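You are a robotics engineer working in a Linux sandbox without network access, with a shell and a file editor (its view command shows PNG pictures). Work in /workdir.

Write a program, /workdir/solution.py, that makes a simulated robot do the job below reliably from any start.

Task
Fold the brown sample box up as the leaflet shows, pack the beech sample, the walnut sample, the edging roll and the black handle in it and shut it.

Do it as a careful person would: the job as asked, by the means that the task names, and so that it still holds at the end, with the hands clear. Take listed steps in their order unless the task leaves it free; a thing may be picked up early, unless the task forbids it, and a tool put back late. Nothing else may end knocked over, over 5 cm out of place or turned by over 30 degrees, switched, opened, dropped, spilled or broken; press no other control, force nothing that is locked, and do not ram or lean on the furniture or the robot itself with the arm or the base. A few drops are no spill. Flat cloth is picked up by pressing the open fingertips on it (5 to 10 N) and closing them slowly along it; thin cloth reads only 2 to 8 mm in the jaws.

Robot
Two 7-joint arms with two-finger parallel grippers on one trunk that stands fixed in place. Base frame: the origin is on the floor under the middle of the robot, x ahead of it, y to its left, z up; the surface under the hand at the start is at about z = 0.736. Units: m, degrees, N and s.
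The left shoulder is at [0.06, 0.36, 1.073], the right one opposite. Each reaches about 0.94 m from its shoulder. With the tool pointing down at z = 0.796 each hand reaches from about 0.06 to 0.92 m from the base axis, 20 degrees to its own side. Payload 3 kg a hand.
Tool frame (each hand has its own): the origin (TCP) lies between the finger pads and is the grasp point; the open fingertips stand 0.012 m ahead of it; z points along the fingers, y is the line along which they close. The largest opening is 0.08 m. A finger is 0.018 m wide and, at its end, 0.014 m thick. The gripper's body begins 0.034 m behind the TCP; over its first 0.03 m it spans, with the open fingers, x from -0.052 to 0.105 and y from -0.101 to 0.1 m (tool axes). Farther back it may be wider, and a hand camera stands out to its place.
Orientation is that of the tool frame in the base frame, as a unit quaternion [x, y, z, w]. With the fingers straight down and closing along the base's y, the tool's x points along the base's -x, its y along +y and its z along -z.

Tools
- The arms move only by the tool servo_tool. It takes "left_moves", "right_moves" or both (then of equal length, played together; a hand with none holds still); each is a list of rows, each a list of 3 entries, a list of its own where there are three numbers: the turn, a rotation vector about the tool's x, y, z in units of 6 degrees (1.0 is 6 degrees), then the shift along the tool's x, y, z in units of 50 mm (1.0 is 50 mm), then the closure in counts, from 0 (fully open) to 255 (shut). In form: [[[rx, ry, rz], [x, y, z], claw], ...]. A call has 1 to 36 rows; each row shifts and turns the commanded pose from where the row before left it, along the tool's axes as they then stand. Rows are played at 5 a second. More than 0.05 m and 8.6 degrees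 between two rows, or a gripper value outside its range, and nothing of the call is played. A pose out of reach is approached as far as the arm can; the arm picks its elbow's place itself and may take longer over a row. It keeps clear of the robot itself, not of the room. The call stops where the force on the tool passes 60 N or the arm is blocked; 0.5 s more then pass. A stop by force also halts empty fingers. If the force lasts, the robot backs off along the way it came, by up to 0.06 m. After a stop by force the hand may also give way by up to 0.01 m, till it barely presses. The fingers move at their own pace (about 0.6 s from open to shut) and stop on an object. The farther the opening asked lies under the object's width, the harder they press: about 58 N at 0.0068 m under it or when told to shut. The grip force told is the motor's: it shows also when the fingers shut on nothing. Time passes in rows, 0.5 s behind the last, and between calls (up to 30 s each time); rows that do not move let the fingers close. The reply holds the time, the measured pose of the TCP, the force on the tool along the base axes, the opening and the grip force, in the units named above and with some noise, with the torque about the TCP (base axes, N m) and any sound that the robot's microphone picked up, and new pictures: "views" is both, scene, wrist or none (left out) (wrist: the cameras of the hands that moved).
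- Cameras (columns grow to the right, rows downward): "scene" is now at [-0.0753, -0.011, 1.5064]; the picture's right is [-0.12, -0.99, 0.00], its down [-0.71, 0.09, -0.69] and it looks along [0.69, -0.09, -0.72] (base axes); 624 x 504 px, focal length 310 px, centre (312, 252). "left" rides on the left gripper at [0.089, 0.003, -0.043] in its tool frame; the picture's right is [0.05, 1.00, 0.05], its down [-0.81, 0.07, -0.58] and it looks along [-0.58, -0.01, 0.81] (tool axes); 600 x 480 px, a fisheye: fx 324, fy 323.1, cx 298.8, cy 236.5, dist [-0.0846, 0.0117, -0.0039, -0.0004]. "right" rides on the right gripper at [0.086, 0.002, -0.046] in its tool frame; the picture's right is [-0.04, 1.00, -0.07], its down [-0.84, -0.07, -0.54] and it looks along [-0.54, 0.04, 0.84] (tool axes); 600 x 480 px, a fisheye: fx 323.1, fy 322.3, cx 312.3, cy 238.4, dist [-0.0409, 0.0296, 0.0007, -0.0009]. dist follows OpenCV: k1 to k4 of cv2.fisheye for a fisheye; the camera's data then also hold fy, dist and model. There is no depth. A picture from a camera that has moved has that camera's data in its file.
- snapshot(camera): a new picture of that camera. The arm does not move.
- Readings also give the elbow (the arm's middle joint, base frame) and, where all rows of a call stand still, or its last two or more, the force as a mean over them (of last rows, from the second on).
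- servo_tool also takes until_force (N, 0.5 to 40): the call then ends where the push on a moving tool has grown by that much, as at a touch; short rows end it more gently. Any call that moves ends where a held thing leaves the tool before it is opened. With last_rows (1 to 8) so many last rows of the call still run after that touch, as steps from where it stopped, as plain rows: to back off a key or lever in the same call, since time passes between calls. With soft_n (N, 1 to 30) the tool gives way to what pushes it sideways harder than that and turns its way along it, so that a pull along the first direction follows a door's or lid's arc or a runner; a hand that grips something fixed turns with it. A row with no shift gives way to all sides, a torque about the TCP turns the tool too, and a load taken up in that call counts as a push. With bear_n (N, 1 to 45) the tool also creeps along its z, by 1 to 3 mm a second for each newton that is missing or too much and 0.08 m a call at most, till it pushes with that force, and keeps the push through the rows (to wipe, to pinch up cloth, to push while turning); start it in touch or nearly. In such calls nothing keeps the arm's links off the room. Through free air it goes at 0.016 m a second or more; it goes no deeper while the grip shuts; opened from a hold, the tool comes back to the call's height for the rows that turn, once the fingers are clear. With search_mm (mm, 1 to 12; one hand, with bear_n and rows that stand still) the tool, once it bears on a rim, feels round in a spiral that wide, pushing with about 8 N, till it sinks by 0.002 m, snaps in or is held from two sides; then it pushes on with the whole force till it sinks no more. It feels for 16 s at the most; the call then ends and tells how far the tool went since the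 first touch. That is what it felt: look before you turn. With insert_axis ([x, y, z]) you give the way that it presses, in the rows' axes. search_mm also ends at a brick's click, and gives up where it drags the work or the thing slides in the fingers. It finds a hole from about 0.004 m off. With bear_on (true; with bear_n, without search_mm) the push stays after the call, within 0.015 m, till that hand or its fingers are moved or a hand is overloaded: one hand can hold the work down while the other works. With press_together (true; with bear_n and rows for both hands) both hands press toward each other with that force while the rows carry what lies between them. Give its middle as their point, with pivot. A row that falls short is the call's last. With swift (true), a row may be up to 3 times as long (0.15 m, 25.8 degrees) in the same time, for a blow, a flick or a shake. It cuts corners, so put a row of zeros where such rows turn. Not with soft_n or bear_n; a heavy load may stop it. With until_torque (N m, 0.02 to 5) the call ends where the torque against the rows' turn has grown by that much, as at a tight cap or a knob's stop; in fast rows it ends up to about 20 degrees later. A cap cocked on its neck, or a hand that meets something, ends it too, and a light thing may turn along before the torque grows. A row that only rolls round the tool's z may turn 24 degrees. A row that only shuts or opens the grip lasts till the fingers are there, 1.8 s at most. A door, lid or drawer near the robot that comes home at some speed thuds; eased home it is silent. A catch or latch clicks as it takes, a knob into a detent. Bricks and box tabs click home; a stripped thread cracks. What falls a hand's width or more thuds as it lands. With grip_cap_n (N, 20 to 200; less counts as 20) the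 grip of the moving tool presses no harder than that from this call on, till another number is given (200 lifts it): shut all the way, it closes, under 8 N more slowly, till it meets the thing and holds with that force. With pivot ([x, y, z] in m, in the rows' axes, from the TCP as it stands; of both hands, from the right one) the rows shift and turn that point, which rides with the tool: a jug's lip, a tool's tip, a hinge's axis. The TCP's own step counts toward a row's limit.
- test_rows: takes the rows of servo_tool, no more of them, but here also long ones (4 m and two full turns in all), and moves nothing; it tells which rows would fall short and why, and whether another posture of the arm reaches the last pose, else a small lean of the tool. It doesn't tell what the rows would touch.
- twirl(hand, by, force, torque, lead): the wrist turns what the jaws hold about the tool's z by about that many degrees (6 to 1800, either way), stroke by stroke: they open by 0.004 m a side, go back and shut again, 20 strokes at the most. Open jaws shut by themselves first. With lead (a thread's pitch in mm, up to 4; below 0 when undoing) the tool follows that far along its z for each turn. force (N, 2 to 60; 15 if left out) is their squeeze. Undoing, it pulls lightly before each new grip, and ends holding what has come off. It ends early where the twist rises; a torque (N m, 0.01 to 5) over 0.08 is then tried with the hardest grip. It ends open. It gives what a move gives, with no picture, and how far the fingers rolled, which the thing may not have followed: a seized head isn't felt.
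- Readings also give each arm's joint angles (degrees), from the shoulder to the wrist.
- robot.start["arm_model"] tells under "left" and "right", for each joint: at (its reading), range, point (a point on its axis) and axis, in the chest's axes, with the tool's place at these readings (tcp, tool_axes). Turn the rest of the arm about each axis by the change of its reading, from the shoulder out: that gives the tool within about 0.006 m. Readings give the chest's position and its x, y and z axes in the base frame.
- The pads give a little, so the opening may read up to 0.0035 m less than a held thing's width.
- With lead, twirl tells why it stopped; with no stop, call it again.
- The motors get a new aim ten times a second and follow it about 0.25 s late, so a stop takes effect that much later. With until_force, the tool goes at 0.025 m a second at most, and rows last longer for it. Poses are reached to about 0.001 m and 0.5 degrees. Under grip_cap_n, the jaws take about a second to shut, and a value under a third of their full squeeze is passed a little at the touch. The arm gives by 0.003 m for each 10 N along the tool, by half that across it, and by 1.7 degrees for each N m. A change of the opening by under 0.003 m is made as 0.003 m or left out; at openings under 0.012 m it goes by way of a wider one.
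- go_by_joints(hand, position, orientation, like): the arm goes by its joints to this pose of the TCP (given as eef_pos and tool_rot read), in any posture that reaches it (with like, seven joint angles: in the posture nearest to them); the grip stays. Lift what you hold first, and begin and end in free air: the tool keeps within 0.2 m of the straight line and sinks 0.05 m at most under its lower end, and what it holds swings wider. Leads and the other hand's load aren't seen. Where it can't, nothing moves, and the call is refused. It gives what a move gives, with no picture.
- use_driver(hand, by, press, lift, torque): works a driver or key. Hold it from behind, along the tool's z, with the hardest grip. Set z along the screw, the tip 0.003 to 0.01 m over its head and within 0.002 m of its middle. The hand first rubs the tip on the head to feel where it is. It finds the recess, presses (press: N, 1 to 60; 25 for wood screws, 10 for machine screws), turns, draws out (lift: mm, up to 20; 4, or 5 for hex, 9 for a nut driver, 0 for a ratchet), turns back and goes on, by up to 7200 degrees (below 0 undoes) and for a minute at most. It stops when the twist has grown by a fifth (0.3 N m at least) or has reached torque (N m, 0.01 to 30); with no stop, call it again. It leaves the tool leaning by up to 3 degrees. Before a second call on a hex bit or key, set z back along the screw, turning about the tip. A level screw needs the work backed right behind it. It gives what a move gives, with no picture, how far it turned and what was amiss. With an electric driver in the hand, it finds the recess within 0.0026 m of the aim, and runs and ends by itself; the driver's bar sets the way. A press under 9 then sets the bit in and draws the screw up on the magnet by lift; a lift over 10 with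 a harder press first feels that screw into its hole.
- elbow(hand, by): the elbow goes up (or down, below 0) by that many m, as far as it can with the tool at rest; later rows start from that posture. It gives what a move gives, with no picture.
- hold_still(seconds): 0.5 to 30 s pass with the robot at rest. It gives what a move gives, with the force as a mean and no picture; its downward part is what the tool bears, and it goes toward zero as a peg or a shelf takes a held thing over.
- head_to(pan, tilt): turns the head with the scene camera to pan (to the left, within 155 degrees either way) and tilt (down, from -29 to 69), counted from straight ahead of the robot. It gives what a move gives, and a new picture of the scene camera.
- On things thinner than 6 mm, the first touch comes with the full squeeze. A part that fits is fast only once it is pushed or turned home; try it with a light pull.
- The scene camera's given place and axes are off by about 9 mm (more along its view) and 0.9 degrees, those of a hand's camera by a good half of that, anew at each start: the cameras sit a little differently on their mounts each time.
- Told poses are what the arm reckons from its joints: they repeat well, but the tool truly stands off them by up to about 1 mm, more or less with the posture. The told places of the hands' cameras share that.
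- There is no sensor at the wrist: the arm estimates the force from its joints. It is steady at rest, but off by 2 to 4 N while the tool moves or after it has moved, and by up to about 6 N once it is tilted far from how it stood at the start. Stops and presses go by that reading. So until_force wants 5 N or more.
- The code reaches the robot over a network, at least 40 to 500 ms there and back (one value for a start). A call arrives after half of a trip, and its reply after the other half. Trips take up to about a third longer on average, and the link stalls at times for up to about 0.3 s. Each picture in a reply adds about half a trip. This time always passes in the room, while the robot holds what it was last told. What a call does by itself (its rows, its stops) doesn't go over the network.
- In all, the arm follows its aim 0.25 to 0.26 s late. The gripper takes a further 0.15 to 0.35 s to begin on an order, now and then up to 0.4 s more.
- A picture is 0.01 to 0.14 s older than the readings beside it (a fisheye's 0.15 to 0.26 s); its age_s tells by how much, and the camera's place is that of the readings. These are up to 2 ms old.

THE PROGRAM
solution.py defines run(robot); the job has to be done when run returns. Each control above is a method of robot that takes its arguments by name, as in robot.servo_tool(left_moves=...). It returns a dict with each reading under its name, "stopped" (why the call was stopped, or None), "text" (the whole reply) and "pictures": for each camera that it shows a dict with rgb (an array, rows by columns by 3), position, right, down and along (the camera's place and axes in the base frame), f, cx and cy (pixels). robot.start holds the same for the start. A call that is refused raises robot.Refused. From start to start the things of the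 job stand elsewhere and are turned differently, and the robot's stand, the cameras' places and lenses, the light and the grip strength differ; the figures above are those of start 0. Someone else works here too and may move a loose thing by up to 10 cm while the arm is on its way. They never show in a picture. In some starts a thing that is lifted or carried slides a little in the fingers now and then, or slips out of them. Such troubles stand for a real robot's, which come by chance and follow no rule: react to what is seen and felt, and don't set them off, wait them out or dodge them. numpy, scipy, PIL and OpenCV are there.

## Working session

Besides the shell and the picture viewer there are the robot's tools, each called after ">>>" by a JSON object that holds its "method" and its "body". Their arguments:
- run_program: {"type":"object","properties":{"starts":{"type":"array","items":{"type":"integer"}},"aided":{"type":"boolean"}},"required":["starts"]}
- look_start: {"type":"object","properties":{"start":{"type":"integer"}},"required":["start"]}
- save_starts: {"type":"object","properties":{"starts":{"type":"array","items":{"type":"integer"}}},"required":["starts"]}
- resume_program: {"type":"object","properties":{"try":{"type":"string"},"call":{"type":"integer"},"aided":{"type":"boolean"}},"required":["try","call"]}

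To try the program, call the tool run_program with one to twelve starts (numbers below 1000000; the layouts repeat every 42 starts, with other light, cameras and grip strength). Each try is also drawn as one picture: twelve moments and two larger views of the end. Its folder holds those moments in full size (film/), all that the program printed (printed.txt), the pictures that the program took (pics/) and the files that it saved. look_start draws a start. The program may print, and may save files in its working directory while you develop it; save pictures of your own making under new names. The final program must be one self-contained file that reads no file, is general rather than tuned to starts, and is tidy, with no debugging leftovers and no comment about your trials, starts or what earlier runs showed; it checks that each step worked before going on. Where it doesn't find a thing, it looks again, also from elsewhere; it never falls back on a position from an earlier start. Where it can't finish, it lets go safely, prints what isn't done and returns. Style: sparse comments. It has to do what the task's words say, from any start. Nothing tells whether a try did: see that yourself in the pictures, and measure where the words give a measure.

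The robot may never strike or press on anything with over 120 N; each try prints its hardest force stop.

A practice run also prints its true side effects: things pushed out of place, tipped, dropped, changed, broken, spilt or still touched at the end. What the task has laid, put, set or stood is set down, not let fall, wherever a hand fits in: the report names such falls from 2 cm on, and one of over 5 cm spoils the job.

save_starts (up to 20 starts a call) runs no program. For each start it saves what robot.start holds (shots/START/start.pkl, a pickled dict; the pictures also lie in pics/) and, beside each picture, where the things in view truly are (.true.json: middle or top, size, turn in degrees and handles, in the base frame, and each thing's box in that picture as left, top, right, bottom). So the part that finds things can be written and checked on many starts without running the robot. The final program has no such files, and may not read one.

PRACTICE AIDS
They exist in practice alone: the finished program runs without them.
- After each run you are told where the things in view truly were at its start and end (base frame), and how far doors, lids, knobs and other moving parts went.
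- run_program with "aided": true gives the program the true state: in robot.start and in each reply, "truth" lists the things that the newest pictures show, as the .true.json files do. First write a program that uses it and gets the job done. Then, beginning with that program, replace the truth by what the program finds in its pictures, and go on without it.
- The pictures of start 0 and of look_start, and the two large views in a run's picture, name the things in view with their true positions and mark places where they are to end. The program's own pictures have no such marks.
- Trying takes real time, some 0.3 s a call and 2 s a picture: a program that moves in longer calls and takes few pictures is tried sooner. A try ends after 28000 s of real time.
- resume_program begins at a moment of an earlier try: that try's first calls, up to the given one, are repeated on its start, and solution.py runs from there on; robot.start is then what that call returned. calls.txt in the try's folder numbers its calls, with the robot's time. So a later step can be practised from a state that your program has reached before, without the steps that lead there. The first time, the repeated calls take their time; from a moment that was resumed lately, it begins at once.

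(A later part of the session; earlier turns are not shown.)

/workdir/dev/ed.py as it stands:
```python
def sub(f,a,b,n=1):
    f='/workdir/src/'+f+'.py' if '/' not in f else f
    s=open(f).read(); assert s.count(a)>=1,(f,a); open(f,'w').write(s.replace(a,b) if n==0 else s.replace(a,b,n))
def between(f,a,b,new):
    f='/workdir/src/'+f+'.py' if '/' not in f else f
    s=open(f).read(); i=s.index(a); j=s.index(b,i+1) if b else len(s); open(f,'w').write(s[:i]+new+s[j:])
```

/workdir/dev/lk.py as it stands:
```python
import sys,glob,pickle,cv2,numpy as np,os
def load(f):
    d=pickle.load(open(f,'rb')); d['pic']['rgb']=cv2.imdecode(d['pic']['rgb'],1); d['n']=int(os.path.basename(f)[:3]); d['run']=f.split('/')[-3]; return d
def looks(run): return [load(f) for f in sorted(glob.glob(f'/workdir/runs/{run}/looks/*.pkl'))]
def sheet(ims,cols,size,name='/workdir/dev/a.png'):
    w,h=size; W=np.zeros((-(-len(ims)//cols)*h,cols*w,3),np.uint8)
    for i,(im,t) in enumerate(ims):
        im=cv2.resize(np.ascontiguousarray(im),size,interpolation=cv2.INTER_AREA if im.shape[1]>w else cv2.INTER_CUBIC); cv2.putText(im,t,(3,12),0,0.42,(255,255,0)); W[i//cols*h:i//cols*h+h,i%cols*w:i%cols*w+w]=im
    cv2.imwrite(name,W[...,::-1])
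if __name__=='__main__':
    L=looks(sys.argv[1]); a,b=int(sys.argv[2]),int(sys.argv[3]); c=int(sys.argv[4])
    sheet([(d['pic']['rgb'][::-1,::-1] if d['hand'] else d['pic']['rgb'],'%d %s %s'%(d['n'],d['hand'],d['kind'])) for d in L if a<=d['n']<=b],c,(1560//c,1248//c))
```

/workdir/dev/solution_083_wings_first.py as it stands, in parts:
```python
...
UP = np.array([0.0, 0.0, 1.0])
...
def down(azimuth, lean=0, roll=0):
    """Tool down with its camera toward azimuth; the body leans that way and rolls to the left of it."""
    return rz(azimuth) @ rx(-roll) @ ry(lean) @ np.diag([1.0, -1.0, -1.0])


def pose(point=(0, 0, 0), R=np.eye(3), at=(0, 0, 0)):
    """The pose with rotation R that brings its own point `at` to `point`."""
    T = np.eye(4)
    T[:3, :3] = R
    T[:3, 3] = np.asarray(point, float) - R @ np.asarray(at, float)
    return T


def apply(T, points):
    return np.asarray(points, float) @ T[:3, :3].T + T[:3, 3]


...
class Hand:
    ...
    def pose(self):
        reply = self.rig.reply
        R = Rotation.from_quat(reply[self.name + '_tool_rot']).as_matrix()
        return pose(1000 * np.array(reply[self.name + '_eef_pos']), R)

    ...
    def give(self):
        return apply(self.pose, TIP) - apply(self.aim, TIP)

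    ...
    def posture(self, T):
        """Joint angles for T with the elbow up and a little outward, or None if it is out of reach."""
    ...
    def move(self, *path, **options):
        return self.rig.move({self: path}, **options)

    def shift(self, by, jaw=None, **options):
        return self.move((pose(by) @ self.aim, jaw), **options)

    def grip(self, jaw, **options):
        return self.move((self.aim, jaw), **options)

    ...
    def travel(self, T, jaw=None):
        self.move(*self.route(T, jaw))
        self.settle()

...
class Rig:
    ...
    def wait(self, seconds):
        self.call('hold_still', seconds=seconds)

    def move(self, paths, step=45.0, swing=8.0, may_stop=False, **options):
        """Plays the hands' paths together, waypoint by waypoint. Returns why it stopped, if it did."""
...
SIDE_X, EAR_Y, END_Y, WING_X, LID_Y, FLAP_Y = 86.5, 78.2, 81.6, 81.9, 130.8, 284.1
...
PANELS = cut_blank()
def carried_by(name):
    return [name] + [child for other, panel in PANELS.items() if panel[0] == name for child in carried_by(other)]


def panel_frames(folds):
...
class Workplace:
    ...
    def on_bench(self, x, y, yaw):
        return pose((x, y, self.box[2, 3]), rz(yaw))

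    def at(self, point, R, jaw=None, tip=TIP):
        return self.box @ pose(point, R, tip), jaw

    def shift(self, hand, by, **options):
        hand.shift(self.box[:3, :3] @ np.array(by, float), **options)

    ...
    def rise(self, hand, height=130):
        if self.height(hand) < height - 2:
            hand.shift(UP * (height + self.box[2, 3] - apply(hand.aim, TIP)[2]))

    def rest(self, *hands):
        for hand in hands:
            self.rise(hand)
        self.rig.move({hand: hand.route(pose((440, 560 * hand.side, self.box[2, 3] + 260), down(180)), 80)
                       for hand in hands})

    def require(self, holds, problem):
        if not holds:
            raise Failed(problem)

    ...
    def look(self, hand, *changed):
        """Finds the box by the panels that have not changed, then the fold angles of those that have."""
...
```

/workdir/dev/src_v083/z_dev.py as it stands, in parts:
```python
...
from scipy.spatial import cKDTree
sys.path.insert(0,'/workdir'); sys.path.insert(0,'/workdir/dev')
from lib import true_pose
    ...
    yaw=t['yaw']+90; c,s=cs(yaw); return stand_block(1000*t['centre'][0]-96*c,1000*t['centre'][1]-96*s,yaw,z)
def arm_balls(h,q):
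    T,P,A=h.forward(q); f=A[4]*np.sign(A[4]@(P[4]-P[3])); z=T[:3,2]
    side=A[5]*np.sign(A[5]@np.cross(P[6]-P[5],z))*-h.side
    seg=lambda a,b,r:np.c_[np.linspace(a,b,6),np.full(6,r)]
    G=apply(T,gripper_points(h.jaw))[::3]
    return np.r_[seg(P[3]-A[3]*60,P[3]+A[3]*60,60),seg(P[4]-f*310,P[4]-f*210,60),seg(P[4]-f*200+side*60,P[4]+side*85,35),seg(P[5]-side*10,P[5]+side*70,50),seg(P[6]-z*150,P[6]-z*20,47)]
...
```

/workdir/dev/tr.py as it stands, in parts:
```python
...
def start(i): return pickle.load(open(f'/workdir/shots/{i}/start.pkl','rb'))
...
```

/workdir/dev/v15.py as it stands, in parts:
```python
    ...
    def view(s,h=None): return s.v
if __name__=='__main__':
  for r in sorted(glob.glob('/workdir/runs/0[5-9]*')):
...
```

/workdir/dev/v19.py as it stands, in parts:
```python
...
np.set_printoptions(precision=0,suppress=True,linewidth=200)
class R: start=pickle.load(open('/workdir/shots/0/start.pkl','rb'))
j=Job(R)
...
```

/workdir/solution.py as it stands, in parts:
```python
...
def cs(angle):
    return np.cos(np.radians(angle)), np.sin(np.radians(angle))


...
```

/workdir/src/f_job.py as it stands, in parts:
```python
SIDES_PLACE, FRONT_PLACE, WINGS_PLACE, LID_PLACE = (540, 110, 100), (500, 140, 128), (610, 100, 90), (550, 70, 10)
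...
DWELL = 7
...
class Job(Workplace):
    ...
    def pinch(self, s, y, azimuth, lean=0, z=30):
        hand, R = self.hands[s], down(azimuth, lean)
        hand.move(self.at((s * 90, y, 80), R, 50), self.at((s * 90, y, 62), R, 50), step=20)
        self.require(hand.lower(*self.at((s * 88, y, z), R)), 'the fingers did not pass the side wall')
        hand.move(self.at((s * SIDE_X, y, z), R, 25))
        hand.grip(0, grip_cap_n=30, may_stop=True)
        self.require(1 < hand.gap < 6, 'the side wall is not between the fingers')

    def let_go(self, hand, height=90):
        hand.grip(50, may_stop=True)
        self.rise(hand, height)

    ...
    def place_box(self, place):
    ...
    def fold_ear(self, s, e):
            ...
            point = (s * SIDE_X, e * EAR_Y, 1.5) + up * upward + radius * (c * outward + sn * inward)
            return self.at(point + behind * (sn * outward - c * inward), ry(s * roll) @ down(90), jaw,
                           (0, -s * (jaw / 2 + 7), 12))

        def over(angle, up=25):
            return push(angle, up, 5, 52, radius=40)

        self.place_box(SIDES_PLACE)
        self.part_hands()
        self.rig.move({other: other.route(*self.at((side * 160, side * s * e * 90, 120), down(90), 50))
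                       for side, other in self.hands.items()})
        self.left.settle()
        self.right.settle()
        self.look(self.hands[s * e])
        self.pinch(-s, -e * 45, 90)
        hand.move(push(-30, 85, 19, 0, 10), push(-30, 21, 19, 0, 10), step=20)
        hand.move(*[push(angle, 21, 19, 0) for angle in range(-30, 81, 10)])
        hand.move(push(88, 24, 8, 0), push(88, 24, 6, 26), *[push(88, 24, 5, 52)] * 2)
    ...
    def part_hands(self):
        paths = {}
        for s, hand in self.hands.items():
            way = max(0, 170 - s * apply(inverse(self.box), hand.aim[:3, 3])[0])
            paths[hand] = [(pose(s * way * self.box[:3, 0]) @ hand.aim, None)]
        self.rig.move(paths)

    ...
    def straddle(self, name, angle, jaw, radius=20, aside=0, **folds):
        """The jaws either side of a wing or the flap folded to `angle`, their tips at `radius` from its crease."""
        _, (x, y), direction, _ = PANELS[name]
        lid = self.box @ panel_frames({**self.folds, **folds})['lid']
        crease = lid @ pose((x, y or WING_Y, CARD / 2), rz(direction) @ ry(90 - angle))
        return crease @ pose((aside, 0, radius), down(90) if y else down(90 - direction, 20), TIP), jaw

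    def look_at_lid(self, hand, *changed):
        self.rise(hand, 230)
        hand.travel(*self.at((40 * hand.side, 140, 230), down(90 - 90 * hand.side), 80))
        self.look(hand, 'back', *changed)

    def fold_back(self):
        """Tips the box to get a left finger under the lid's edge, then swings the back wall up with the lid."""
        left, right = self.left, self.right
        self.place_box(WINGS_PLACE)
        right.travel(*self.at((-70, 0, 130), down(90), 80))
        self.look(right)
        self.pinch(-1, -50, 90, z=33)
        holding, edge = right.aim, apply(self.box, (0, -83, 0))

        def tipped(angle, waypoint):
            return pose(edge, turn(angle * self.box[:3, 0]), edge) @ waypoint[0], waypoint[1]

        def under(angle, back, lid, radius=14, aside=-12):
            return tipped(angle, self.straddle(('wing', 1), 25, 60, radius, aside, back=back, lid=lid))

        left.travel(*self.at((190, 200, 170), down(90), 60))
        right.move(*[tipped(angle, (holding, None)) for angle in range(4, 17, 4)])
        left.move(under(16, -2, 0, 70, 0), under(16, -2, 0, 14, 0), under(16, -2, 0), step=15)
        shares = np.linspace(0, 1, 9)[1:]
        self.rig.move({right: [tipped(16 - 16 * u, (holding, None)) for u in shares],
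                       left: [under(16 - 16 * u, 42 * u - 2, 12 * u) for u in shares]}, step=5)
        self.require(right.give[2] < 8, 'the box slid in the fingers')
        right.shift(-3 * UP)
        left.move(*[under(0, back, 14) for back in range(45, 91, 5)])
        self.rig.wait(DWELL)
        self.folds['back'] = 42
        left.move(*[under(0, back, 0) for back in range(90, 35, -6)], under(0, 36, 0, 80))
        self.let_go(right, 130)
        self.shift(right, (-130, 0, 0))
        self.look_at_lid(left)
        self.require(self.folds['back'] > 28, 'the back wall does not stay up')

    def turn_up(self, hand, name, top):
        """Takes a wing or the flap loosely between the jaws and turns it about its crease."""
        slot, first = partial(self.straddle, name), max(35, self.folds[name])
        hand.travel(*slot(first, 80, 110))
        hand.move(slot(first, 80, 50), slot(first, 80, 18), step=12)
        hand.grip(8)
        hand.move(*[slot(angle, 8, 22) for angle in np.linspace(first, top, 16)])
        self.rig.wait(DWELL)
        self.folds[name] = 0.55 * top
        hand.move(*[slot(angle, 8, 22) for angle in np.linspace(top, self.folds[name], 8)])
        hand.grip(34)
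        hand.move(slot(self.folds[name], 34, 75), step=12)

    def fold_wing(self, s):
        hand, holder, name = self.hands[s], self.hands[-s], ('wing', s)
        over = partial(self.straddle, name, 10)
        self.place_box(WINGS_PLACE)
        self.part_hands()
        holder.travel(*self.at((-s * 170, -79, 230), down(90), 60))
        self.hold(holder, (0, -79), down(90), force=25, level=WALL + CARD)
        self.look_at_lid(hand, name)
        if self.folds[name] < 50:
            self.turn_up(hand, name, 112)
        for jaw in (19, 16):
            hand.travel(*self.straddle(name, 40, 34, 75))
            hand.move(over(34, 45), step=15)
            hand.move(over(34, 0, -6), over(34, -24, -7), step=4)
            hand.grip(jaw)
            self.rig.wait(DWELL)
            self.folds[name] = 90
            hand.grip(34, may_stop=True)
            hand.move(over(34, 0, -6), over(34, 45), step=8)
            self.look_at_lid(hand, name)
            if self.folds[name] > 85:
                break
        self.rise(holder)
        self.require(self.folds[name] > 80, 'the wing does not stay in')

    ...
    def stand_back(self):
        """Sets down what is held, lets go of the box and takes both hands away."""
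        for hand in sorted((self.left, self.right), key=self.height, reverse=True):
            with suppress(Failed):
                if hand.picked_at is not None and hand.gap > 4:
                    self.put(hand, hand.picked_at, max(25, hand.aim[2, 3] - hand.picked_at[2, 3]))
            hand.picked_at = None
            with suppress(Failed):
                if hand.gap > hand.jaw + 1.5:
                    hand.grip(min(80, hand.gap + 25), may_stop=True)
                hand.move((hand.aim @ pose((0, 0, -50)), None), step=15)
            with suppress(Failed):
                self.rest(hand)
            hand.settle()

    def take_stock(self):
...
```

>>> {"method": "resume_program", "body": {"try": "080_start190", "call": 293, "aided": true}}

```text
start 190: the program ran to its end; ended at 631 s after 52 calls; force stops 0; side effects: sb box roll is still touched; picture: runs/085_start190/film.png
truly, at the start (base frame, m): brown sample box middle [0.682, 0.057, 0.75], turned 9.0 degrees; beech sample middle [0.715, -0.166, 0.758], turned -117.0 degrees; brown sample box inside top [0.682, 0.059, 0.752], turned 9.0 degrees; walnut sample middle [0.63, -0.243, 0.758], turned -172.0 degrees; edging roll middle [0.784, -0.365, 0.758], turned 155.0 degrees; black handle middle [0.822, -0.254, 0.755], turned 66.0 degrees; brown sample box left side middle [0.572, 0.039, 0.75], turned to 0.0 degrees (shut 90.0, open 0.0); brown sample box left back ear middle [0.556, 0.144, 0.75], turned to 0.0 degrees (shut 90.0, open 0.0); brown sample box left front ear middle [0.589, -0.067, 0.75], turned to -0.0 degrees (shut 90.0, open 0.0); brown sample box left lid wing middle [0.549, 0.249, 0.75], turned to 0.0 degrees (shut 90.0, open 0.0); aerial coupler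 middle [0.516, -0.613, 0.767], turned -92.0 degrees; brown sample box back wall middle [0.665, 0.162, 0.75], turned to -0.0 degrees (shut 90.0, open 0.0); brown sample box inner wall middle [0.707, -0.103, 0.75], turned to 0.0 degrees (shut 90.0, open 0.0); brown sample box wall top middle [0.703, -0.075, 0.75], turned to -0.0 degrees (shut 90.0, open 0.0); brown sample box front wall middle [0.699, -0.048, 0.75], turned to -0.0 degrees (shut 90.0, open 0.0); large grommet cover middle [0.586, -0.627, 0.766], turned -92.0 degrees
truly, at the end (base frame, m): brown sample box middle [0.612, 0.098, 0.752], turned 90.0 degrees; beech sample middle [0.72, -0.185, 0.758], turned -90.0 degrees; brown sample box inside top [0.611, 0.098, 0.754], turned 90.0 degrees; walnut sample middle [0.63, -0.243, 0.758], turned -172.0 degrees; edging roll middle [0.784, -0.365, 0.758], turned 155.0 degrees; black handle middle [0.822, -0.254, 0.755], turned 66.0 degrees; brown sample box wall top middle [0.692, 0.098, 0.799], turned to 91.7 degrees (shut 90.0, open 0.0); brown sample box front wall middle [0.695, 0.098, 0.775], turned to 89.4 degrees (shut 90.0, open 0.0); brown sample box inner wall middle [0.688, 0.098, 0.775], turned to 87.5 degrees (shut 90.0, open 0.0); brown sample box right side middle [0.613, 0.184, 0.777], turned to 90.4 degrees (shut 90.0, open 0.0); brown sample box left side middle [0.613, 0.012, 0.777], turned to 90.7 degrees (shut 90.0, open 0.0); brown sample box right back ear middle [0.535, 0.157, 0.778], turned to 90.8 degrees (shut 90.0, open 0.0); brown sample box left back ear middle [0.536, 0.039, 0.778], turned to 91.0 degrees (shut 90.0, open 0.0); brown sample box left lid wing middle [0.432, -0.003, 0.837], turned to 0.0 degrees (shut 90.0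, open 0.0); brown sample box back wall middle [0.512, 0.098, 0.77], turned to 38.3 degrees (shut 90.0, open 0.0); brown sample box lid middle [0.434, 0.097, 0.834], turned to -0.1 degrees (shut 90.0, open 0.0)
truly, parts that move: brown sample box left side turns from 90 (shut) to 0 (open) degrees: 0 at the start, 0 to 91.6 on the way, 90.7 at the end; brown sample box left back ear turns from 90 (shut) to 0 (open) degrees: 0 at the start, 0 to 91.1 on the way, 91 at the end; brown sample box left front ear turns from 90 (shut) to 0 (open) degrees: -0 at the start, -0 to 89.6 on the way, 89.6 at the end; brown sample box left lid wing turns from 90 (shut) to 0 (open) degrees: 0 at the start, 0 to 0 on the way, 0 at the end; brown sample box back wall turns from 90 (shut) to 0 (open) degrees: -0 at the start, -2.1 to 38.7 on the way, 38.3 at the end; brown sample box inner wall turns from 90 (shut) to 0 (open) degrees: 0 at the start, 0 to 87.5 on the way, 87.5 at the end; brown sample box wall top turns from 90 (shut) to 0 (open) degrees: -0 at the start, -0 to 91.7 on the way, 91.7 at the end; brown sample box front wall turns from 90 (shut) to 0 (open) degrees: -0 at the start, -0 to 89.4 on the way, 89.4 at the end
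```

```bash
cd /workdir && cat runs/085_start190/log.txt; dev/t 85_190 310 460 170
```

```text
resumed /workdir/runs/080_start190/ck_8.pkl
9  the back wall c330 t610
  ! 339 right hand  row 9 (row 9: the arm would meet the other arm; short by 0.013 m and 5.0 degrees)
  FAILED 339 a hand fell short of its aim
10  the lid wings c343 t629
FAILED stop
real 93
311 pinch
312 lower
313 pinch
314 pinch r:g2.3
315 travel
316 fold_back back=-2 wing+=0 box -1 -4 24 y-0 t16
317 fold_back flap=0
318 fold_back side-=92 lid=12 wing+=3 box -1 -3 4 y-1 t2
319 fold_back r:e -1.2 -0.4 3.5 r:F -2 1 5
320 fold_back lid=2 wing+=26 flap=-16 box -2 -10 1 y-4 t0 l:e 1.5 2.0 0.9 l:F 4 9 8 r:e -4.2 -2.3 3.5 r:g3.0
321 fold_back hold_ t596
322 fold_back back=39 lid=-0 wing+=12 box -1 -1 2 y-0 t0 l:e 0.3 -0.2 0.4 l:F -2 3 2 r:e -0.9 -0.1 3.5 r:g2.3
323 let_go r:F -1 1 -1
324 rise flap=-5 r:e -1.3 0.2 -0.1
325 fold_back
326 rise
327 travel
330 run hold_ t612
331 part_hands
332 travel
333 settle go_by t618
334 touch
335 touch l:e -0.1 -0.6 3.1 l:F 0 1 6
336 hold l:e -0.2 -1.9 11.2 l:F 3 2 19
337 hold box -1 -0 4 y-0 t2 l:e -1.0 -3.0 13.2
338 rise
339 travel l:F -0 2 24 r:e -54.9 -56.5 -1.3 r:F -5 -1 -0
340 stand_back snaps t629 r:e 0.0 0.0 0.0
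341 stand_back snaps t629
342 stand_back snaps t629
343 run snaps t629
344 run snaps t629
345 run snaps t629
```

View /workdir/runs/085_start190/film.png

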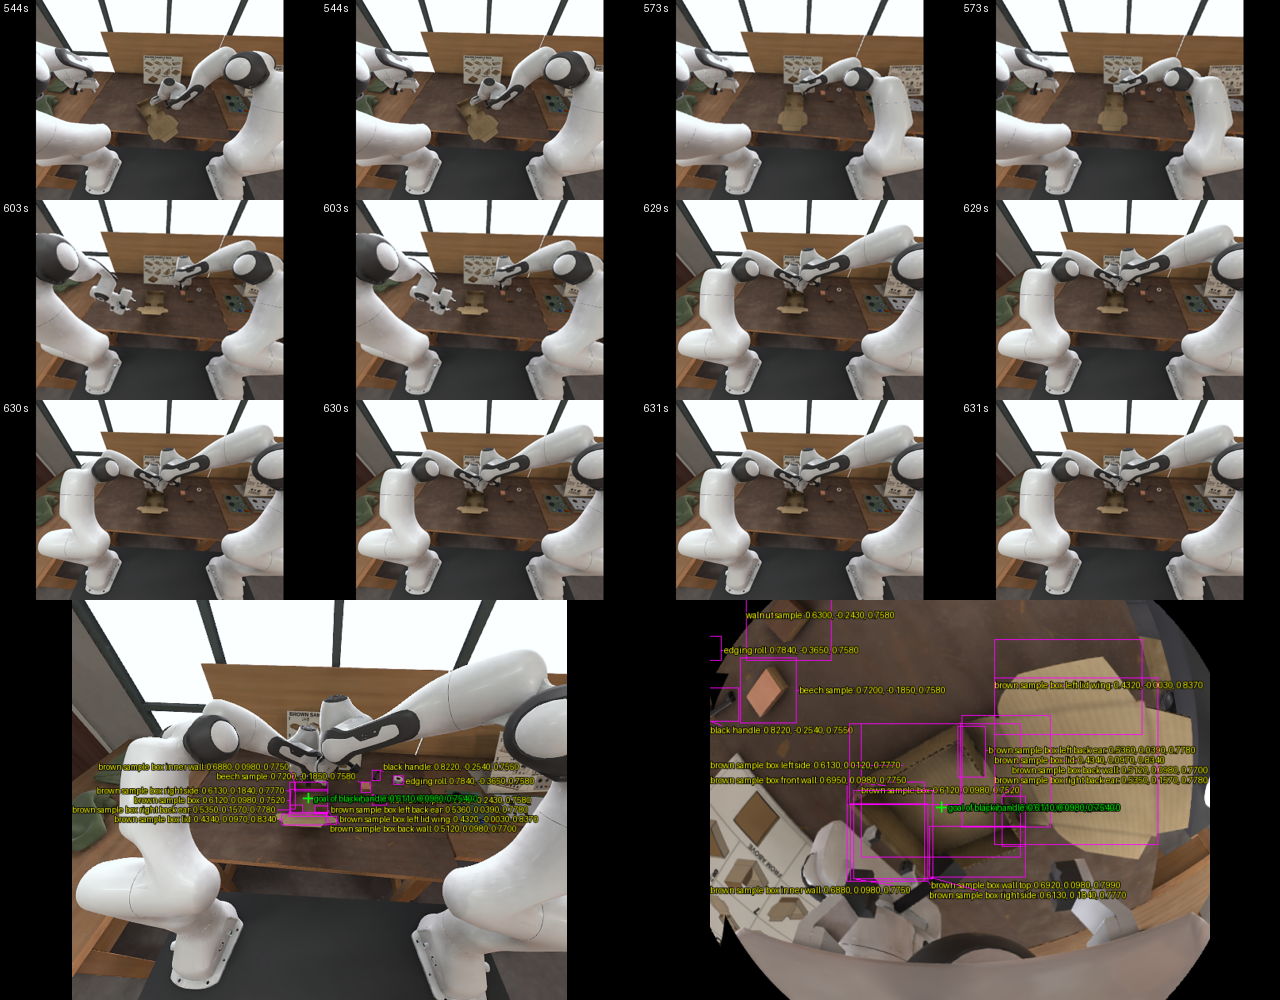

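```bash
cd /workdir && cat > dev/v20.py <<'E'
import sys; sys.path.insert(0,'/workdir/dev')
from v15 import *
s=open('/workdir/src/z_dev.py').read(); exec(s[s.index('def arm_balls'):s.index('NARROW=')])
np.set_printoptions(precision=0,suppress=True,linewidth=200)
class R: start=pickle.load(open('/workdir/shots/0/start.pkl','rb'))
j=Job(R); j.box=j.on_bench(*WINGS_PLACE); j.folds['back']=40
def dist(P):
    a,b=[arm_balls(h,h.posture(T)) for h,T in P.items()]
    return round((np.linalg.norm(a[:,None,:3]-b[None,:,:3],axis=2)-a[:,3:]-b[:,3]).min())
def lid_dist(h,T,**f):
    fr=panel_frames({**j.folds,**f}); a=arm_balls(h,h.posture(T)); o={}
    for n in carried_by('lid'):
        c=np.array([(*p,0) for p in PANELS[n][3]]); c=np.concatenate([np.linspace(p,q,8) for p,q in zip(c,np.roll(c,1,0))]); P=apply(j.box@fr[n],c)
        o[n]=round((np.linalg.norm(a[:,None,:3]-P,axis=2)-a[:,3:]).min())
    return list(o.values())
if __name__=='__main__':
  print('met',dist({j.left:j.at((0,-79,52),down(90))[0],j.right:j.at((-95,84,230),down(170))[0]}))
  for s in (-1,1):
    for y in (-30,-50):
        H=j.at((-s*SIDE_X,y,30),down(90))[0]
        print(s,y,[dist({j.hands[-s]:H,j.hands[s]:j.straddle(('wing',s),a,8,r)[0]}) for a,r in ((35,110),(75,22),(112,22))],dist({j.hands[-s]:H,j.hands[s]:j.at((90*s,190,230),down(90-90*s))[0]}))
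  for y,roll in ((-50,0),(-58,0)):
    for lid in (0,5,14): print(y,lid,lid_dist(j.right,j.at((-SIDE_X,y,33),down(90))[0],back=90,lid=lid))
E
python3 dev/v20.py
```

```text
met 51
-1 -30 [278, 127, 21] 145
-1 -50 [280, 131, 26] 150
1 -30 [301, 150, 41] 164
1 -50 [301, 152, 46] 170
-50 0 [12, 3, 154, 16]
-50 5 [9, -2, 153, 13]
-50 14 [12, 3, 148, 16]
-58 0 [15, 5, 153, 19]
-58 5 [10, -2, 152, 14]
-58 14 [10, -1, 152, 15]
```

```bash
cd /workdir && python3 - <<'E'
import sys; sys.path.insert(0,'dev')
from ed import *
between('f_job',"    def look_at_lid(","    def turn_up(",
'''    def look_at_lid(self, hand, *changed):
        self.rise(hand, 230)
        hand.travel(*self.at((90 * hand.side, 170, 230), down(90 - 90 * hand.side), 80))
        self.look(hand, 'back', *changed)

    def steady(self, hand):
        """Pinches the hand's own side wall, leaning away from the lid."""
        hand.travel(*self.at((70 * hand.side, -20, 130), down(90), 80))
        self.look(hand)
        self.pinch(hand.side, -45, 90, -14)

    def leave(self, hand):
        self.let_go(hand, 130)
        self.shift(hand, (130 * hand.side, 0, 0))

    def fold_back(self):
        """Lifts the box to get a left finger under the lid's edge, then swings the back wall up with the lid."""
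        left, right = self.left, self.right

        def under(back, lid, lift=0, radius=14, aside=-12):
            T, jaw = self.straddle(('wing', 1), 25, 60, radius, aside, back=back, lid=lid)
            return pose(lift * UP) @ T, jaw

        self.place_box(WINGS_PLACE)
        self.steady(right)
        holding = right.aim
        left.travel(*self.at((190, 200, 170), down(90), 60))
        right.shift(85 * UP, step=8)
        left.move(under(-3, 0, 85, 70, 0), under(-3, 0, 85, 14, 0), under(-3, 0, 85), step=15)
        shares = np.linspace(0, 1, 9)[1:]
        self.rig.move({right: [(pose((85 - 88 * u) * UP) @ holding, None) for u in shares],
                       left: [under(33 * u - 3, 5 * u, 85 - 85 * u) for u in shares]}, step=5)
        self.require(right.give[2] < 10, 'the box slid in the fingers')
        left.move(*[under(back, back / 8) for back in range(35, 91, 5)])
        self.rig.wait(DWELL)
        self.folds['back'] = 40
        left.move(*[under(back, 0) for back in range(90, 35, -6)], under(36, 0, radius=80))
        self.leave(right)
        self.look_at_lid(left)
        self.require(self.folds['back'] > 28, 'the back wall does not stay up')

''')
between('f_job',"        self.part_hands()\n        holder.travel(*self.at((-s * 170, -79","        self.look_at_lid(hand, name)\n        if self.folds[name] < 50",
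'''        self.rest(hand)
        self.steady(holder)
''')
sub('f_job',"""        self.rise(holder)
        self.require(self.folds[name] > 80, 'the wing""","""        self.leave(holder)
        self.require(self.folds[name] > 80, 'the wing""")
E
dev/build "RETRY=False; UNTIL=12"
```

```text
(no output)
```

>>> {"method": "resume_program", "body": {"try": "080_start190", "call": 293, "aided": true}}

```text
start 190: the program ran to its end; ended at 662 s after 61 calls; force stops 0; side effects: sb box left dust is still touched; sb box right side is still touched; picture: runs/086_start190/film.png
truly, at the start (base frame, m): brown sample box middle [0.682, 0.057, 0.75], turned 9.0 degrees; beech sample middle [0.715, -0.166, 0.758], turned -117.0 degrees; brown sample box inside top [0.682, 0.059, 0.752], turned 9.0 degrees; walnut sample middle [0.63, -0.243, 0.758], turned -172.0 degrees; edging roll middle [0.784, -0.365, 0.758], turned 155.0 degrees; black handle middle [0.822, -0.254, 0.755], turned 66.0 degrees; brown sample box left side middle [0.572, 0.039, 0.75], turned to 0.0 degrees (shut 90.0, open 0.0); brown sample box left back ear middle [0.556, 0.144, 0.75], turned to 0.0 degrees (shut 90.0, open 0.0); brown sample box left front ear middle [0.589, -0.067, 0.75], turned to -0.0 degrees (shut 90.0, open 0.0); brown sample box left lid wing middle [0.549, 0.249, 0.75], turned to 0.0 degrees (shut 90.0, open 0.0); aerial coupler middle [0.516, -0.613, 0.767], turned -92.0 degrees; brown sample box back wall middle [0.665, 0.162, 0.75], turned to -0.0 degrees (shut 90.0, open 0.0); brown sample box inner wall middle [0.707, -0.103, 0.75], turned to 0.0 degrees (shut 90.0, open 0.0); brown sample box wall top middle [0.703, -0.075, 0.75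], turned to -0.0 degrees (shut 90.0, open 0.0); brown sample box front wall middle [0.699, -0.048, 0.75], turned to -0.0 degrees (shut 90.0, open 0.0); large grommet cover middle [0.586, -0.627, 0.766], turned -92.0 degrees
truly, at the end (base frame, m): brown sample box middle [0.612, 0.101, 0.751], turned 89.0 degrees; beech sample middle [0.72, -0.185, 0.758], turned -90.0 degrees; brown sample box inside top [0.61, 0.101, 0.752], turned 89.0 degrees; walnut sample middle [0.63, -0.243, 0.758], turned -172.0 degrees; edging roll middle [0.784, -0.365, 0.758], turned 155.0 degrees; black handle middle [0.822, -0.254, 0.755], turned 66.0 degrees; brown sample box left lid wing middle [0.446, 0.027, 0.852], turned to 99.1 degrees (shut 90.0, open 0.0); brown sample box right front ear middle [0.691, 0.157, 0.774], turned to 89.6 degrees (shut 90.0, open 0.0); brown sample box right side middle [0.613, 0.188, 0.775], turned to 91.2 degrees (shut 90.0, open 0.0); brown sample box lid middle [0.437, 0.106, 0.835], turned to 1.3 degrees (shut 90.0, open 0.0); brown sample box inner wall middle [0.686, 0.1, 0.776], turned to 87.5 degrees (shut 90.0, open 0.0); brown sample box wall top middle [0.69, 0.1, 0.8], turned to 91.7 degrees (shut 90.0, open 0.0); brown sample box front wall middle [0.693, 0.1, 0.776], turned to 89.4 degrees (shut 90.0, open 0.0); brown sample box lid flap middle [0.366, 0.108, 0.9], turned to -1.3 degrees (shut 90.0, open 0.0); brown sample box right back ear middle [0.535, 0.162, 0.774], turned to 90.8 degrees (shut 90.0, open 0.0); brown sample box left back ear middle [0.533, 0.044, 0.776], turned to 91.0 degrees (shut 90.0, open 0.0)
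truly, parts that move: brown sample box left side turns from 90 (shut) to 0 (open) degrees: 0 at the start, 0 to 91.6 on the way, 90.2 at the end; brown sample box left back ear turns from 90 (shut) to 0 (open) degrees: 0 at the start, 0 to 91.1 on the way, 91 at the end; brown sample box left front ear turns from 90 (shut) to 0 (open) degrees: -0 at the start, -0 to 89.6 on the way, 89.6 at the end; brown sample box left lid wing turns from 90 (shut) to 0 (open) degrees: 0 at the start, 0 to 99.7 on the way, 99.1 at the end; brown sample box back wall turns from 90 (shut) to 0 (open) degrees: -0 at the start, -1.4 to 40.7 on the way, 40.4 at the end; brown sample box inner wall turns from 90 (shut) to 0 (open) degrees: 0 at the start, 0 to 87.5 on the way, 87.5 at the end; brown sample box wall top turns from 90 (shut) to 0 (open) degrees: -0 at the start, -0 to 91.7 on the way, 91.7 at the end; brown sample box front wall turns from 90 (shut) to 0 (open) degrees: -0 at the start, -0 to 89.4 on the way, 89.4 at the end
```

```bash
cd /workdir && cat runs/086_start190/log.txt; dev/t 86_190 314 460 170
```

```text
resumed /workdir/runs/080_start190/ck_8.pkl
9  the back wall c329 t613 body(9, 316)
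  ! 348 STOP row 1 (right hand): the held thing left the tool; the comma
  FAILED 348 a move was stopped: stopped in row 1 (right hand): the held thing left the tool; the commanded pose is now the measured one
10  the lid wings c352 t660 wing-=2/0 arms(9, 346)
FAILED stop
real 147
314 pinch r:g2.8
315 travel
316 fold_back wing+=0 box -2 0 87 y0 t0
317 fold_back flap=-0
318 fold_back side-=92 lid=12 wing+=3 box 0 -2 5 y-1 t2 r:e -0.4 -1.1 3.5 r:F -2 1 7
319 fold_back lid=8 wing+=7 flap=-3 box 0 -3 2 y-1 t1 l:e 0.3 0.3 -0.1 l:F 1 3 3
320 fold_back hold_ t599 lid=6
321 fold_back back=41 lid=0 wing+=2
322 let_go flap=-1 box -1 -1 1 y0 t0 r:F -0 -0 -2
323 rise r:e -1.5 -0.1 -0.4
324 leave
325 rise
326 travel l:F 0 -2 -1
327 view hold_ t613 l:e -0.4 -1.0 0.2
329 run hold_ t614
330 rest
331 travel
332 settle go_by t623 l:e -0.3 0.3 0.2
335 pinch
336 lower
337 pinch
338 pinch l:g2.8
339 travel
340 settle go_by t637 r:e -0.1 0.7 -0.1
343 travel
344 turn_up
345 turn_up lid=-2 wing-=17 l:e 0.4 -1.0 0.6
346 turn_up lid=2 wing-=100 box 2 0 2 y-1 t0 r:e -0.9 -1.2 1.6
347 turn_up hold_ t659
348 turn_up r:e 17.8 -2.0 2.5
349 stand_back snaps t660 r:e 0.0 0.0 0.0
350 stand_back snaps t660
351 stand_back snaps t660
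352 run snaps t660
353 run snaps t660
354 run snaps t660
```

```bash
cd /workdir && python3 - <<'E'
import sys; sys.path.insert(0,'dev')
from ed import *
between('f_job',"        self.folds[name] = 0.55 * top\n","    def fold_wing(",
'''        self.folds[name] = top / 2
        hand.grip(34, may_stop=True)
        hand.move(slot(0.75 * top, 34, 22), slot(top / 2, 34, 22), slot(top / 2, 34, 75), step=12)

''')
sub('f_job',"under(-3, 0, 85, 70, 0), under(-3, 0, 85, 14, 0)","under(-3, 0, 85, 70, -6), under(-3, 0, 85, 14, -6)")
E
dev/build "RETRY=False; UNTIL=12"
```

```text
(no output)
```

>>> {"method": "resume_program", "body": {"try": "086_start190", "call": 329, "aided": true}}

```text
start 190: the program ran to its end; ended at 622 s after 8 calls; force stops 1, the hardest at 60 N; side effects: none; picture: runs/087_start190/film.png
truly, at the start (base frame, m): brown sample box middle [0.682, 0.057, 0.75], turned 9.0 degrees; beech sample middle [0.715, -0.166, 0.758], turned -117.0 degrees; brown sample box inside top [0.682, 0.059, 0.752], turned 9.0 degrees; walnut sample middle [0.63, -0.243, 0.758], turned -172.0 degrees; edging roll middle [0.784, -0.365, 0.758], turned 155.0 degrees; black handle middle [0.822, -0.254, 0.755], turned 66.0 degrees; brown sample box left side middle [0.572, 0.039, 0.75], turned to 0.0 degrees (shut 90.0, open 0.0); brown sample box left back ear middle [0.556, 0.144, 0.75], turned to 0.0 degrees (shut 90.0, open 0.0); brown sample box left front ear middle [0.589, -0.067, 0.75], turned to -0.0 degrees (shut 90.0, open 0.0); brown sample box left lid wing middle [0.549, 0.249, 0.75], turned to 0.0 degrees (shut 90.0, open 0.0); aerial coupler middle [0.516, -0.613, 0.767], turned -92.0 degrees; brown sample box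 back wall middle [0.665, 0.162, 0.75], turned to -0.0 degrees (shut 90.0, open 0.0); brown sample box inner wall middle [0.707, -0.103, 0.75], turned to 0.0 degrees (shut 90.0, open 0.0); brown sample box wall top middle [0.703, -0.075, 0.75], turned to -0.0 degrees (shut 90.0, open 0.0); brown sample box front wall middle [0.699, -0.048, 0.75], turned to -0.0 degrees (shut 90.0, open 0.0); large grommet cover middle [0.586, -0.627, 0.766], turned -92.0 degrees
truly, at the end (base frame, m): brown sample box middle [0.62, 0.093, 0.75], turned 92.0 degrees; beech sample middle [0.72, -0.185, 0.758], turned -90.0 degrees; brown sample box inside top [0.619, 0.093, 0.752], turned 92.0 degrees; walnut sample middle [0.63, -0.243, 0.758], turned -172.0 degrees; edging roll middle [0.784, -0.365, 0.758], turned 155.0 degrees; black handle middle [0.822, -0.254, 0.755], turned 66.0 degrees; brown sample box right side middle [0.618, 0.179, 0.775], turned to 90.4 degrees (shut 90.0, open 0.0); brown sample box wall top middle [0.699, 0.095, 0.799], turned to 91.7 degrees (shut 90.0, open 0.0); brown sample box right front ear middle [0.697, 0.152, 0.775], turned to 89.6 degrees (shut 90.0, open 0.0); brown sample box right back ear middle [0.541, 0.149, 0.774], turned to 90.8 degrees (shut 90.0, open 0.0); brown sample box inner wall middle [0.695, 0.095, 0.775], turned to 87.5 degrees (shut 90.0, open 0.0); brown sample box front wall middle [0.702, 0.095, 0.775], turned to 89.4 degrees (shut 90.0, open 0.0); brown sample box back wall middle [0.514, 0.09, 0.75], turned to 0.0 degrees (shut 90.0, open 0.0); brown sample box left back ear middle [0.545, 0.032, 0.774], turned to 91.0 degrees (shut 90.0, open 0.0); brown sample box left side middle [0.623, 0.007, 0.775], turned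 to 91.5 degrees (shut 90.0, open 0.0); brown sample box right lid wing middle [0.407, 0.187, 0.75], turned to 0.3 degrees (shut 90.0, open 0.0)
truly, parts that move: brown sample box left side turns from 90 (shut) to 0 (open) degrees: 0 at the start, 0 to 91.6 on the way, 91.5 at the end; brown sample box left back ear turns from 90 (shut) to 0 (open) degrees: 0 at the start, 0 to 91.1 on the way, 91 at the end; brown sample box left front ear turns from 90 (shut) to 0 (open) degrees: -0 at the start, -0 to 89.6 on the way, 89.6 at the end; brown sample box left lid wing turns from 90 (shut) to 0 (open) degrees: 0 at the start, 0 to 0.1 on the way, 0.1 at the end; brown sample box back wall turns from 90 (shut) to 0 (open) degrees: -0 at the start, -0.3 to 0.1 on the way, 0 at the end; brown sample box inner wall turns from 90 (shut) to 0 (open) degrees: 0 at the start, 0 to 87.5 on the way, 87.5 at the end; brown sample box wall top turns from 90 (shut) to 0 (open) degrees: -0 at the start, -0 to 91.7 on the way, 91.7 at the end; brown sample box front wall turns from 90 (shut) to 0 (open) degrees: -0 at the start, -0 to 89.4 on the way, 89.4 at the end
```

```bash
cd /workdir && cat runs/087_start190/log.txt; dev/t 87_190 345 460 170
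```

```text
resumed /workdir/runs/086_start190/ck_9.pkl
  FAILED 331 a hand fell short of its aim
10  the lid wings c335 t620
FAILED stop
real 8
```

```bash
cd /workdir && for r in 080 086 087; do echo $r; sed -n '312,314p;326,332p' runs/${r}_start190/calls.txt | tr '\n' ';'; echo; done; head -3 runs/086_start190/calls.txt; cat runs/087_start190/printed.txt | head; grep -h resumed runs/*/log.txt | tail -12
```

```text
080
312 567.0 s snapshot;313 568.8 s servo_tool;314 571.1 s servo_tool;326 597.0 s servo_tool;327 598.3 s servo_tool;328 606.0 s hold_still;329 608.4 s servo_tool;330 609.9 s servo_tool;331 611.1 s hold_still;332 611.3 s snapshot;
086
312 571.0 s servo_tool;313 572.3 s servo_tool;314 573.6 s servo_tool;326 611.6 s servo_tool;327 612.8 s hold_still;328 613.0 s snapshot;329 614.4 s hold_still;330 617.5 s servo_tool;331 620.6 s servo_tool;332 622.6 s go_by_joints;
087
312 571.0 s servo_tool;313 572.3 s servo_tool;314 573.6 s servo_tool;326 611.1 s servo_tool;327 612.2 s hold_still;328 612.4 s snapshot;329 613.9 s hold_still;330 617.2 s servo_tool;331 620.3 s servo_tool;332 620.5 s snapshot;
1 3.2 s servo_tool
2 4.5 s head_to
3 5.7 s hold_still
resumed 043_start40_flap.pkl
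resumed 043_start40_flap.pkl
resumed 043_start40_flap.pkl
resumed 046_start40_packed.pkl
resumed 043_start40_wings.pkl
resumed /workdir/runs/067_start123/ck_7.pkl
resumed /workdir/runs/067_start123/ck_7.pkl
resumed /workdir/runs/080_start153/ck_12.pkl
resumed /workdir/runs/080_start190/ck_8.pkl
resumed /workdir/runs/080_start190/ck_8.pkl
resumed /workdir/runs/080_start190/ck_8.pkl
resumed /workdir/runs/086_start190/ck_9.pkl
```

View /workdir/runs/087_start190/film.png

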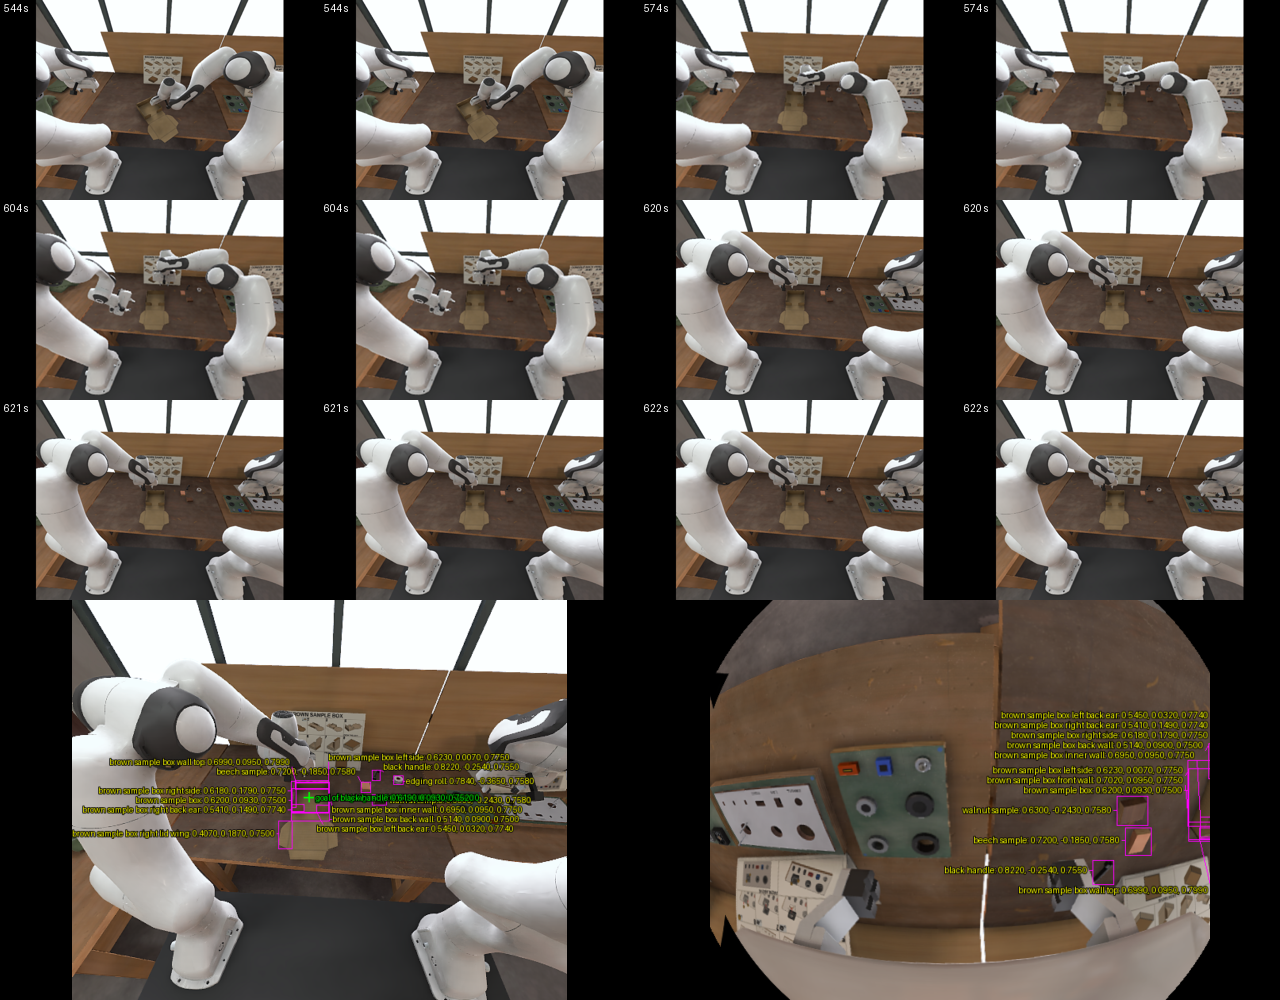

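```bash
cd /workdir && cat runs/087_start190/trace.txt | cut -c1-250; paste <(sed -n '290,329p' runs/086_start190/calls.txt) <(sed -n '290,329p' runs/087_start190/calls.txt) | awk '{printf "%s %s %s %s; ", $1,$2,$6,substr($4,1,4)}'
```

```text
330 rest servo t617 side+=90 side-=92 ear++=91 ear-+=91 top=92 back=0 lid=-0 wing+=0 wing-=0 flap=0 box -7 -7 1 y2 t0 l:e -0.4 18.9 3.3 l:F 1 0 -0 r:e 0.4 -0.2 20.0 r:F -1 2 -2
331 travel servo t620 ear+-=90 ear--=90 front=89 inner=88 l:e 1.0 10.8 20.6
332 stand_back snaps t620 l:e 0.0 0.0 0.0
333 stand_back snaps t620
334 stand_back snaps t620
335 run snaps t620
336 run snaps t620
337 run snaps t620
290 536.3 536.3 serv; 291 538.6 538.6 serv; 292 539.6 539.6 serv; 293 545.2 545.2 hold; 294 546.9 546.9 serv; 295 548.2 548.2 serv; 296 549.4 549.4 hold; 297 549.5 549.5 snap; 298 551.2 551.2 serv; 299 553.7 553.7 serv; 300 555.1 555.1 serv; 301 556.3 556.3 serv; 302 559.1 559.1 serv; 303 560.6 560.6 serv; 304 561.6 561.6 serv; 305 562.7 562.7 serv; 306 563.9 563.9 hold; 307 564.0 564.0 snap; 308 565.1 565.1 serv; 309 566.3 566.3 hold; 310 566.5 566.5 snap; 311 568.5 568.5 serv; 312 571.0 571.0 serv; 313 572.3 572.3 serv; 314 573.6 573.6 serv; 315 575.9 575.9 serv; 316 578.8 578.3 serv; 317 582.3 581.8 serv; 318 587.9 586.9 serv; 319 590.9 589.9 serv; 320 598.6 597.6 hold; 321 601.9 600.9 serv; 322 603.6 603.0 serv; 323 604.9 604.3 serv; 324 606.1 605.5 serv; 325 607.4 606.8 serv; 326 611.6 611.1 serv; 327 612.8 612.2 hold; 328 613.0 612.4 snap; 329 614.4 613.9 hold; 
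```

```bash
cd /workdir && python3 - <<'E'
import sys; sys.path.insert(0,'dev')
from ed import *
between('f_job',"        def under(back, lid, lift=0","        self.leave(right)\n        self.look_at_lid(left)",
'''        def under(back, lid=0, lift=0, off=0, out=0):
            angle = np.interp(back, (10, 35), (50, 25))
            c, s = cs(angle)
            T, jaw = self.straddle(('wing', 1), angle, 80, 42 * c - 22 + out, 42 * s - 40 + off, back=back, lid=lid)
            return pose(lift * UP) @ T, jaw

        self.place_box(WINGS_PLACE)
        self.steady(right)
        lowered = pose(-3 * UP) @ right.aim
        left.travel(*self.at((190, 200, 170), down(90), 80))
        right.shift(46 * UP, step=8)
        left.move(under(-2, 0, 46, 10, 60), under(-2, 0, 46, 10), under(-2, 0, 46), step=15)
        self.rig.move({right: [(lowered, None)], left: [under(16, 3)]}, step=4)
        self.require(right.give[2] < 10, 'the box slid in the fingers')
        left.move(*[under(back, back / 8) for back in range(20, 91, 5)])
        self.rig.wait(DWELL)
        self.folds['back'] = 40
        left.move(*map(under, range(90, 35, -6)), under(36, out=65))
''')
E
dev/build "RETRY=True; UNTIL=12"; cat >> solution.py <<'E'
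class D(DevJob):
    def stand_back(s):
        global RETRY
        RETRY='back' in s.stage and s.rig.n<400
        super().stand_back()
DEVJOB=D
E
```

```text
(no output)
```

>>> {"method": "resume_program", "body": {"try": "080_start190", "call": 293, "aided": true}}

```text
start 190: the program ran to its end; ended at 643 s after 57 calls; force stops 0; side effects: sb box left dust is still touched; sb box right side is still touched; picture: runs/088_start190/film.png
truly, at the start (base frame, m): brown sample box middle [0.682, 0.057, 0.75], turned 9.0 degrees; beech sample middle [0.715, -0.166, 0.758], turned -117.0 degrees; brown sample box inside top [0.682, 0.059, 0.752], turned 9.0 degrees; walnut sample middle [0.63, -0.243, 0.758], turned -172.0 degrees; edging roll middle [0.784, -0.365, 0.758], turned 155.0 degrees; black handle middle [0.822, -0.254, 0.755], turned 66.0 degrees; brown sample box left side middle [0.572, 0.039, 0.75], turned to 0.0 degrees (shut 90.0, open 0.0); brown sample box left back ear middle [0.556, 0.144, 0.75], turned to 0.0 degrees (shut 90.0, open 0.0); brown sample box left front ear middle [0.589, -0.067, 0.75], turned to -0.0 degrees (shut 90.0, open 0.0); brown sample box left lid wing middle [0.549, 0.249, 0.75], turned to 0.0 degrees (shut 90.0, open 0.0); aerial coupler middle [0.516, -0.613, 0.767], turned -92.0 degrees; brown sample box back wall middle [0.665, 0.162, 0.75], turned to -0.0 degrees (shut 90.0, open 0.0); brown sample box inner wall middle [0.707, -0.103, 0.75], turned to 0.0 degrees (shut 90.0, open 0.0); brown sample box wall top middle [0.703, -0.075, 0.75], turned to -0.0 degrees (shut 90.0, open 0.0); brown sample box front wall middle [0.699, -0.048, 0.75], turned to -0.0 degrees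 (shut 90.0, open 0.0); large grommet cover middle [0.586, -0.627, 0.766], turned -92.0 degrees
truly, at the end (base frame, m): brown sample box middle [0.613, 0.098, 0.752], turned 90.0 degrees; brown sample box inside top [0.612, 0.098, 0.753], turned 90.0 degrees; brown sample box left lid wing middle [0.439, 0.0, 0.843], turned to 18.6 degrees (shut 90.0, open 0.0); brown sample box right front ear middle [0.692, 0.155, 0.775], turned to 89.6 degrees (shut 90.0, open 0.0); brown sample box right side middle [0.613, 0.184, 0.775], turned to 90.8 degrees (shut 90.0, open 0.0); brown sample box inner wall middle [0.688, 0.098, 0.776], turned to 87.5 degrees (shut 90.0, open 0.0); brown sample box wall top middle [0.692, 0.099, 0.801], turned to 91.7 degrees (shut 90.0, open 0.0); brown sample box front wall middle [0.695, 0.098, 0.776], turned to 89.4 degrees (shut 90.0, open 0.0); brown sample box lid middle [0.438, 0.099, 0.835], turned to -1.6 degrees (shut 90.0, open 0.0); brown sample box lid flap middle [0.364, 0.1, 0.898], turned to -1.3 degrees (shut 90.0, open 0.0); brown sample box right back ear middle [0.536, 0.157, 0.775], turned to 90.8 degrees (shut 90.0, open 0.0); brown sample box left back ear middle [0.536, 0.04, 0.777], turned to 91.0 degrees (shut 90.0, open 0.0); brown sample box back wall middle [0.514, 0.098, 0.768], turned to 42.4 degrees (shut 90.0, open 0.0); brown sample box left side middle [0.613, 0.012, 0.778], turned to 91.2 degrees (shut 90.0, open 0.0); brown sample box right lid wing middle [0.435, 0.2, 0.836], turned to 1.4 degrees (shut 90.0, open 0.0); leaflet middle [0.96, 0.04, 0.881], turned -92.0 degrees
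truly, parts that move: brown sample box left side turns from 90 (shut) to 0 (open) degrees: 0 at the start, 0 to 91.6 on the way, 91.2 at the end; brown sample box left back ear turns from 90 (shut) to 0 (open) degrees: 0 at the start, 0 to 91.1 on the way, 91 at the end; brown sample box left front ear turns from 90 (shut) to 0 (open) degrees: -0 at the start, -0 to 89.6 on the way, 89.6 at the end; brown sample box left lid wing turns from 90 (shut) to 0 (open) degrees: 0 at the start, 0 to 22.4 on the way, 18.6 at the end; brown sample box back wall turns from 90 (shut) to 0 (open) degrees: -0 at the start, -1.4 to 43.2 on the way, 42.4 at the end; brown sample box inner wall turns from 90 (shut) to 0 (open) degrees: 0 at the start, 0 to 87.5 on the way, 87.5 at the end; brown sample box wall top turns from 90 (shut) to 0 (open) degrees: -0 at the start, -0 to 91.7 on the way, 91.7 at the end; brown sample box front wall turns from 90 (shut) to 0 (open) degrees: -0 at the start, -0 to 89.4 on the way, 89.4 at the end
```

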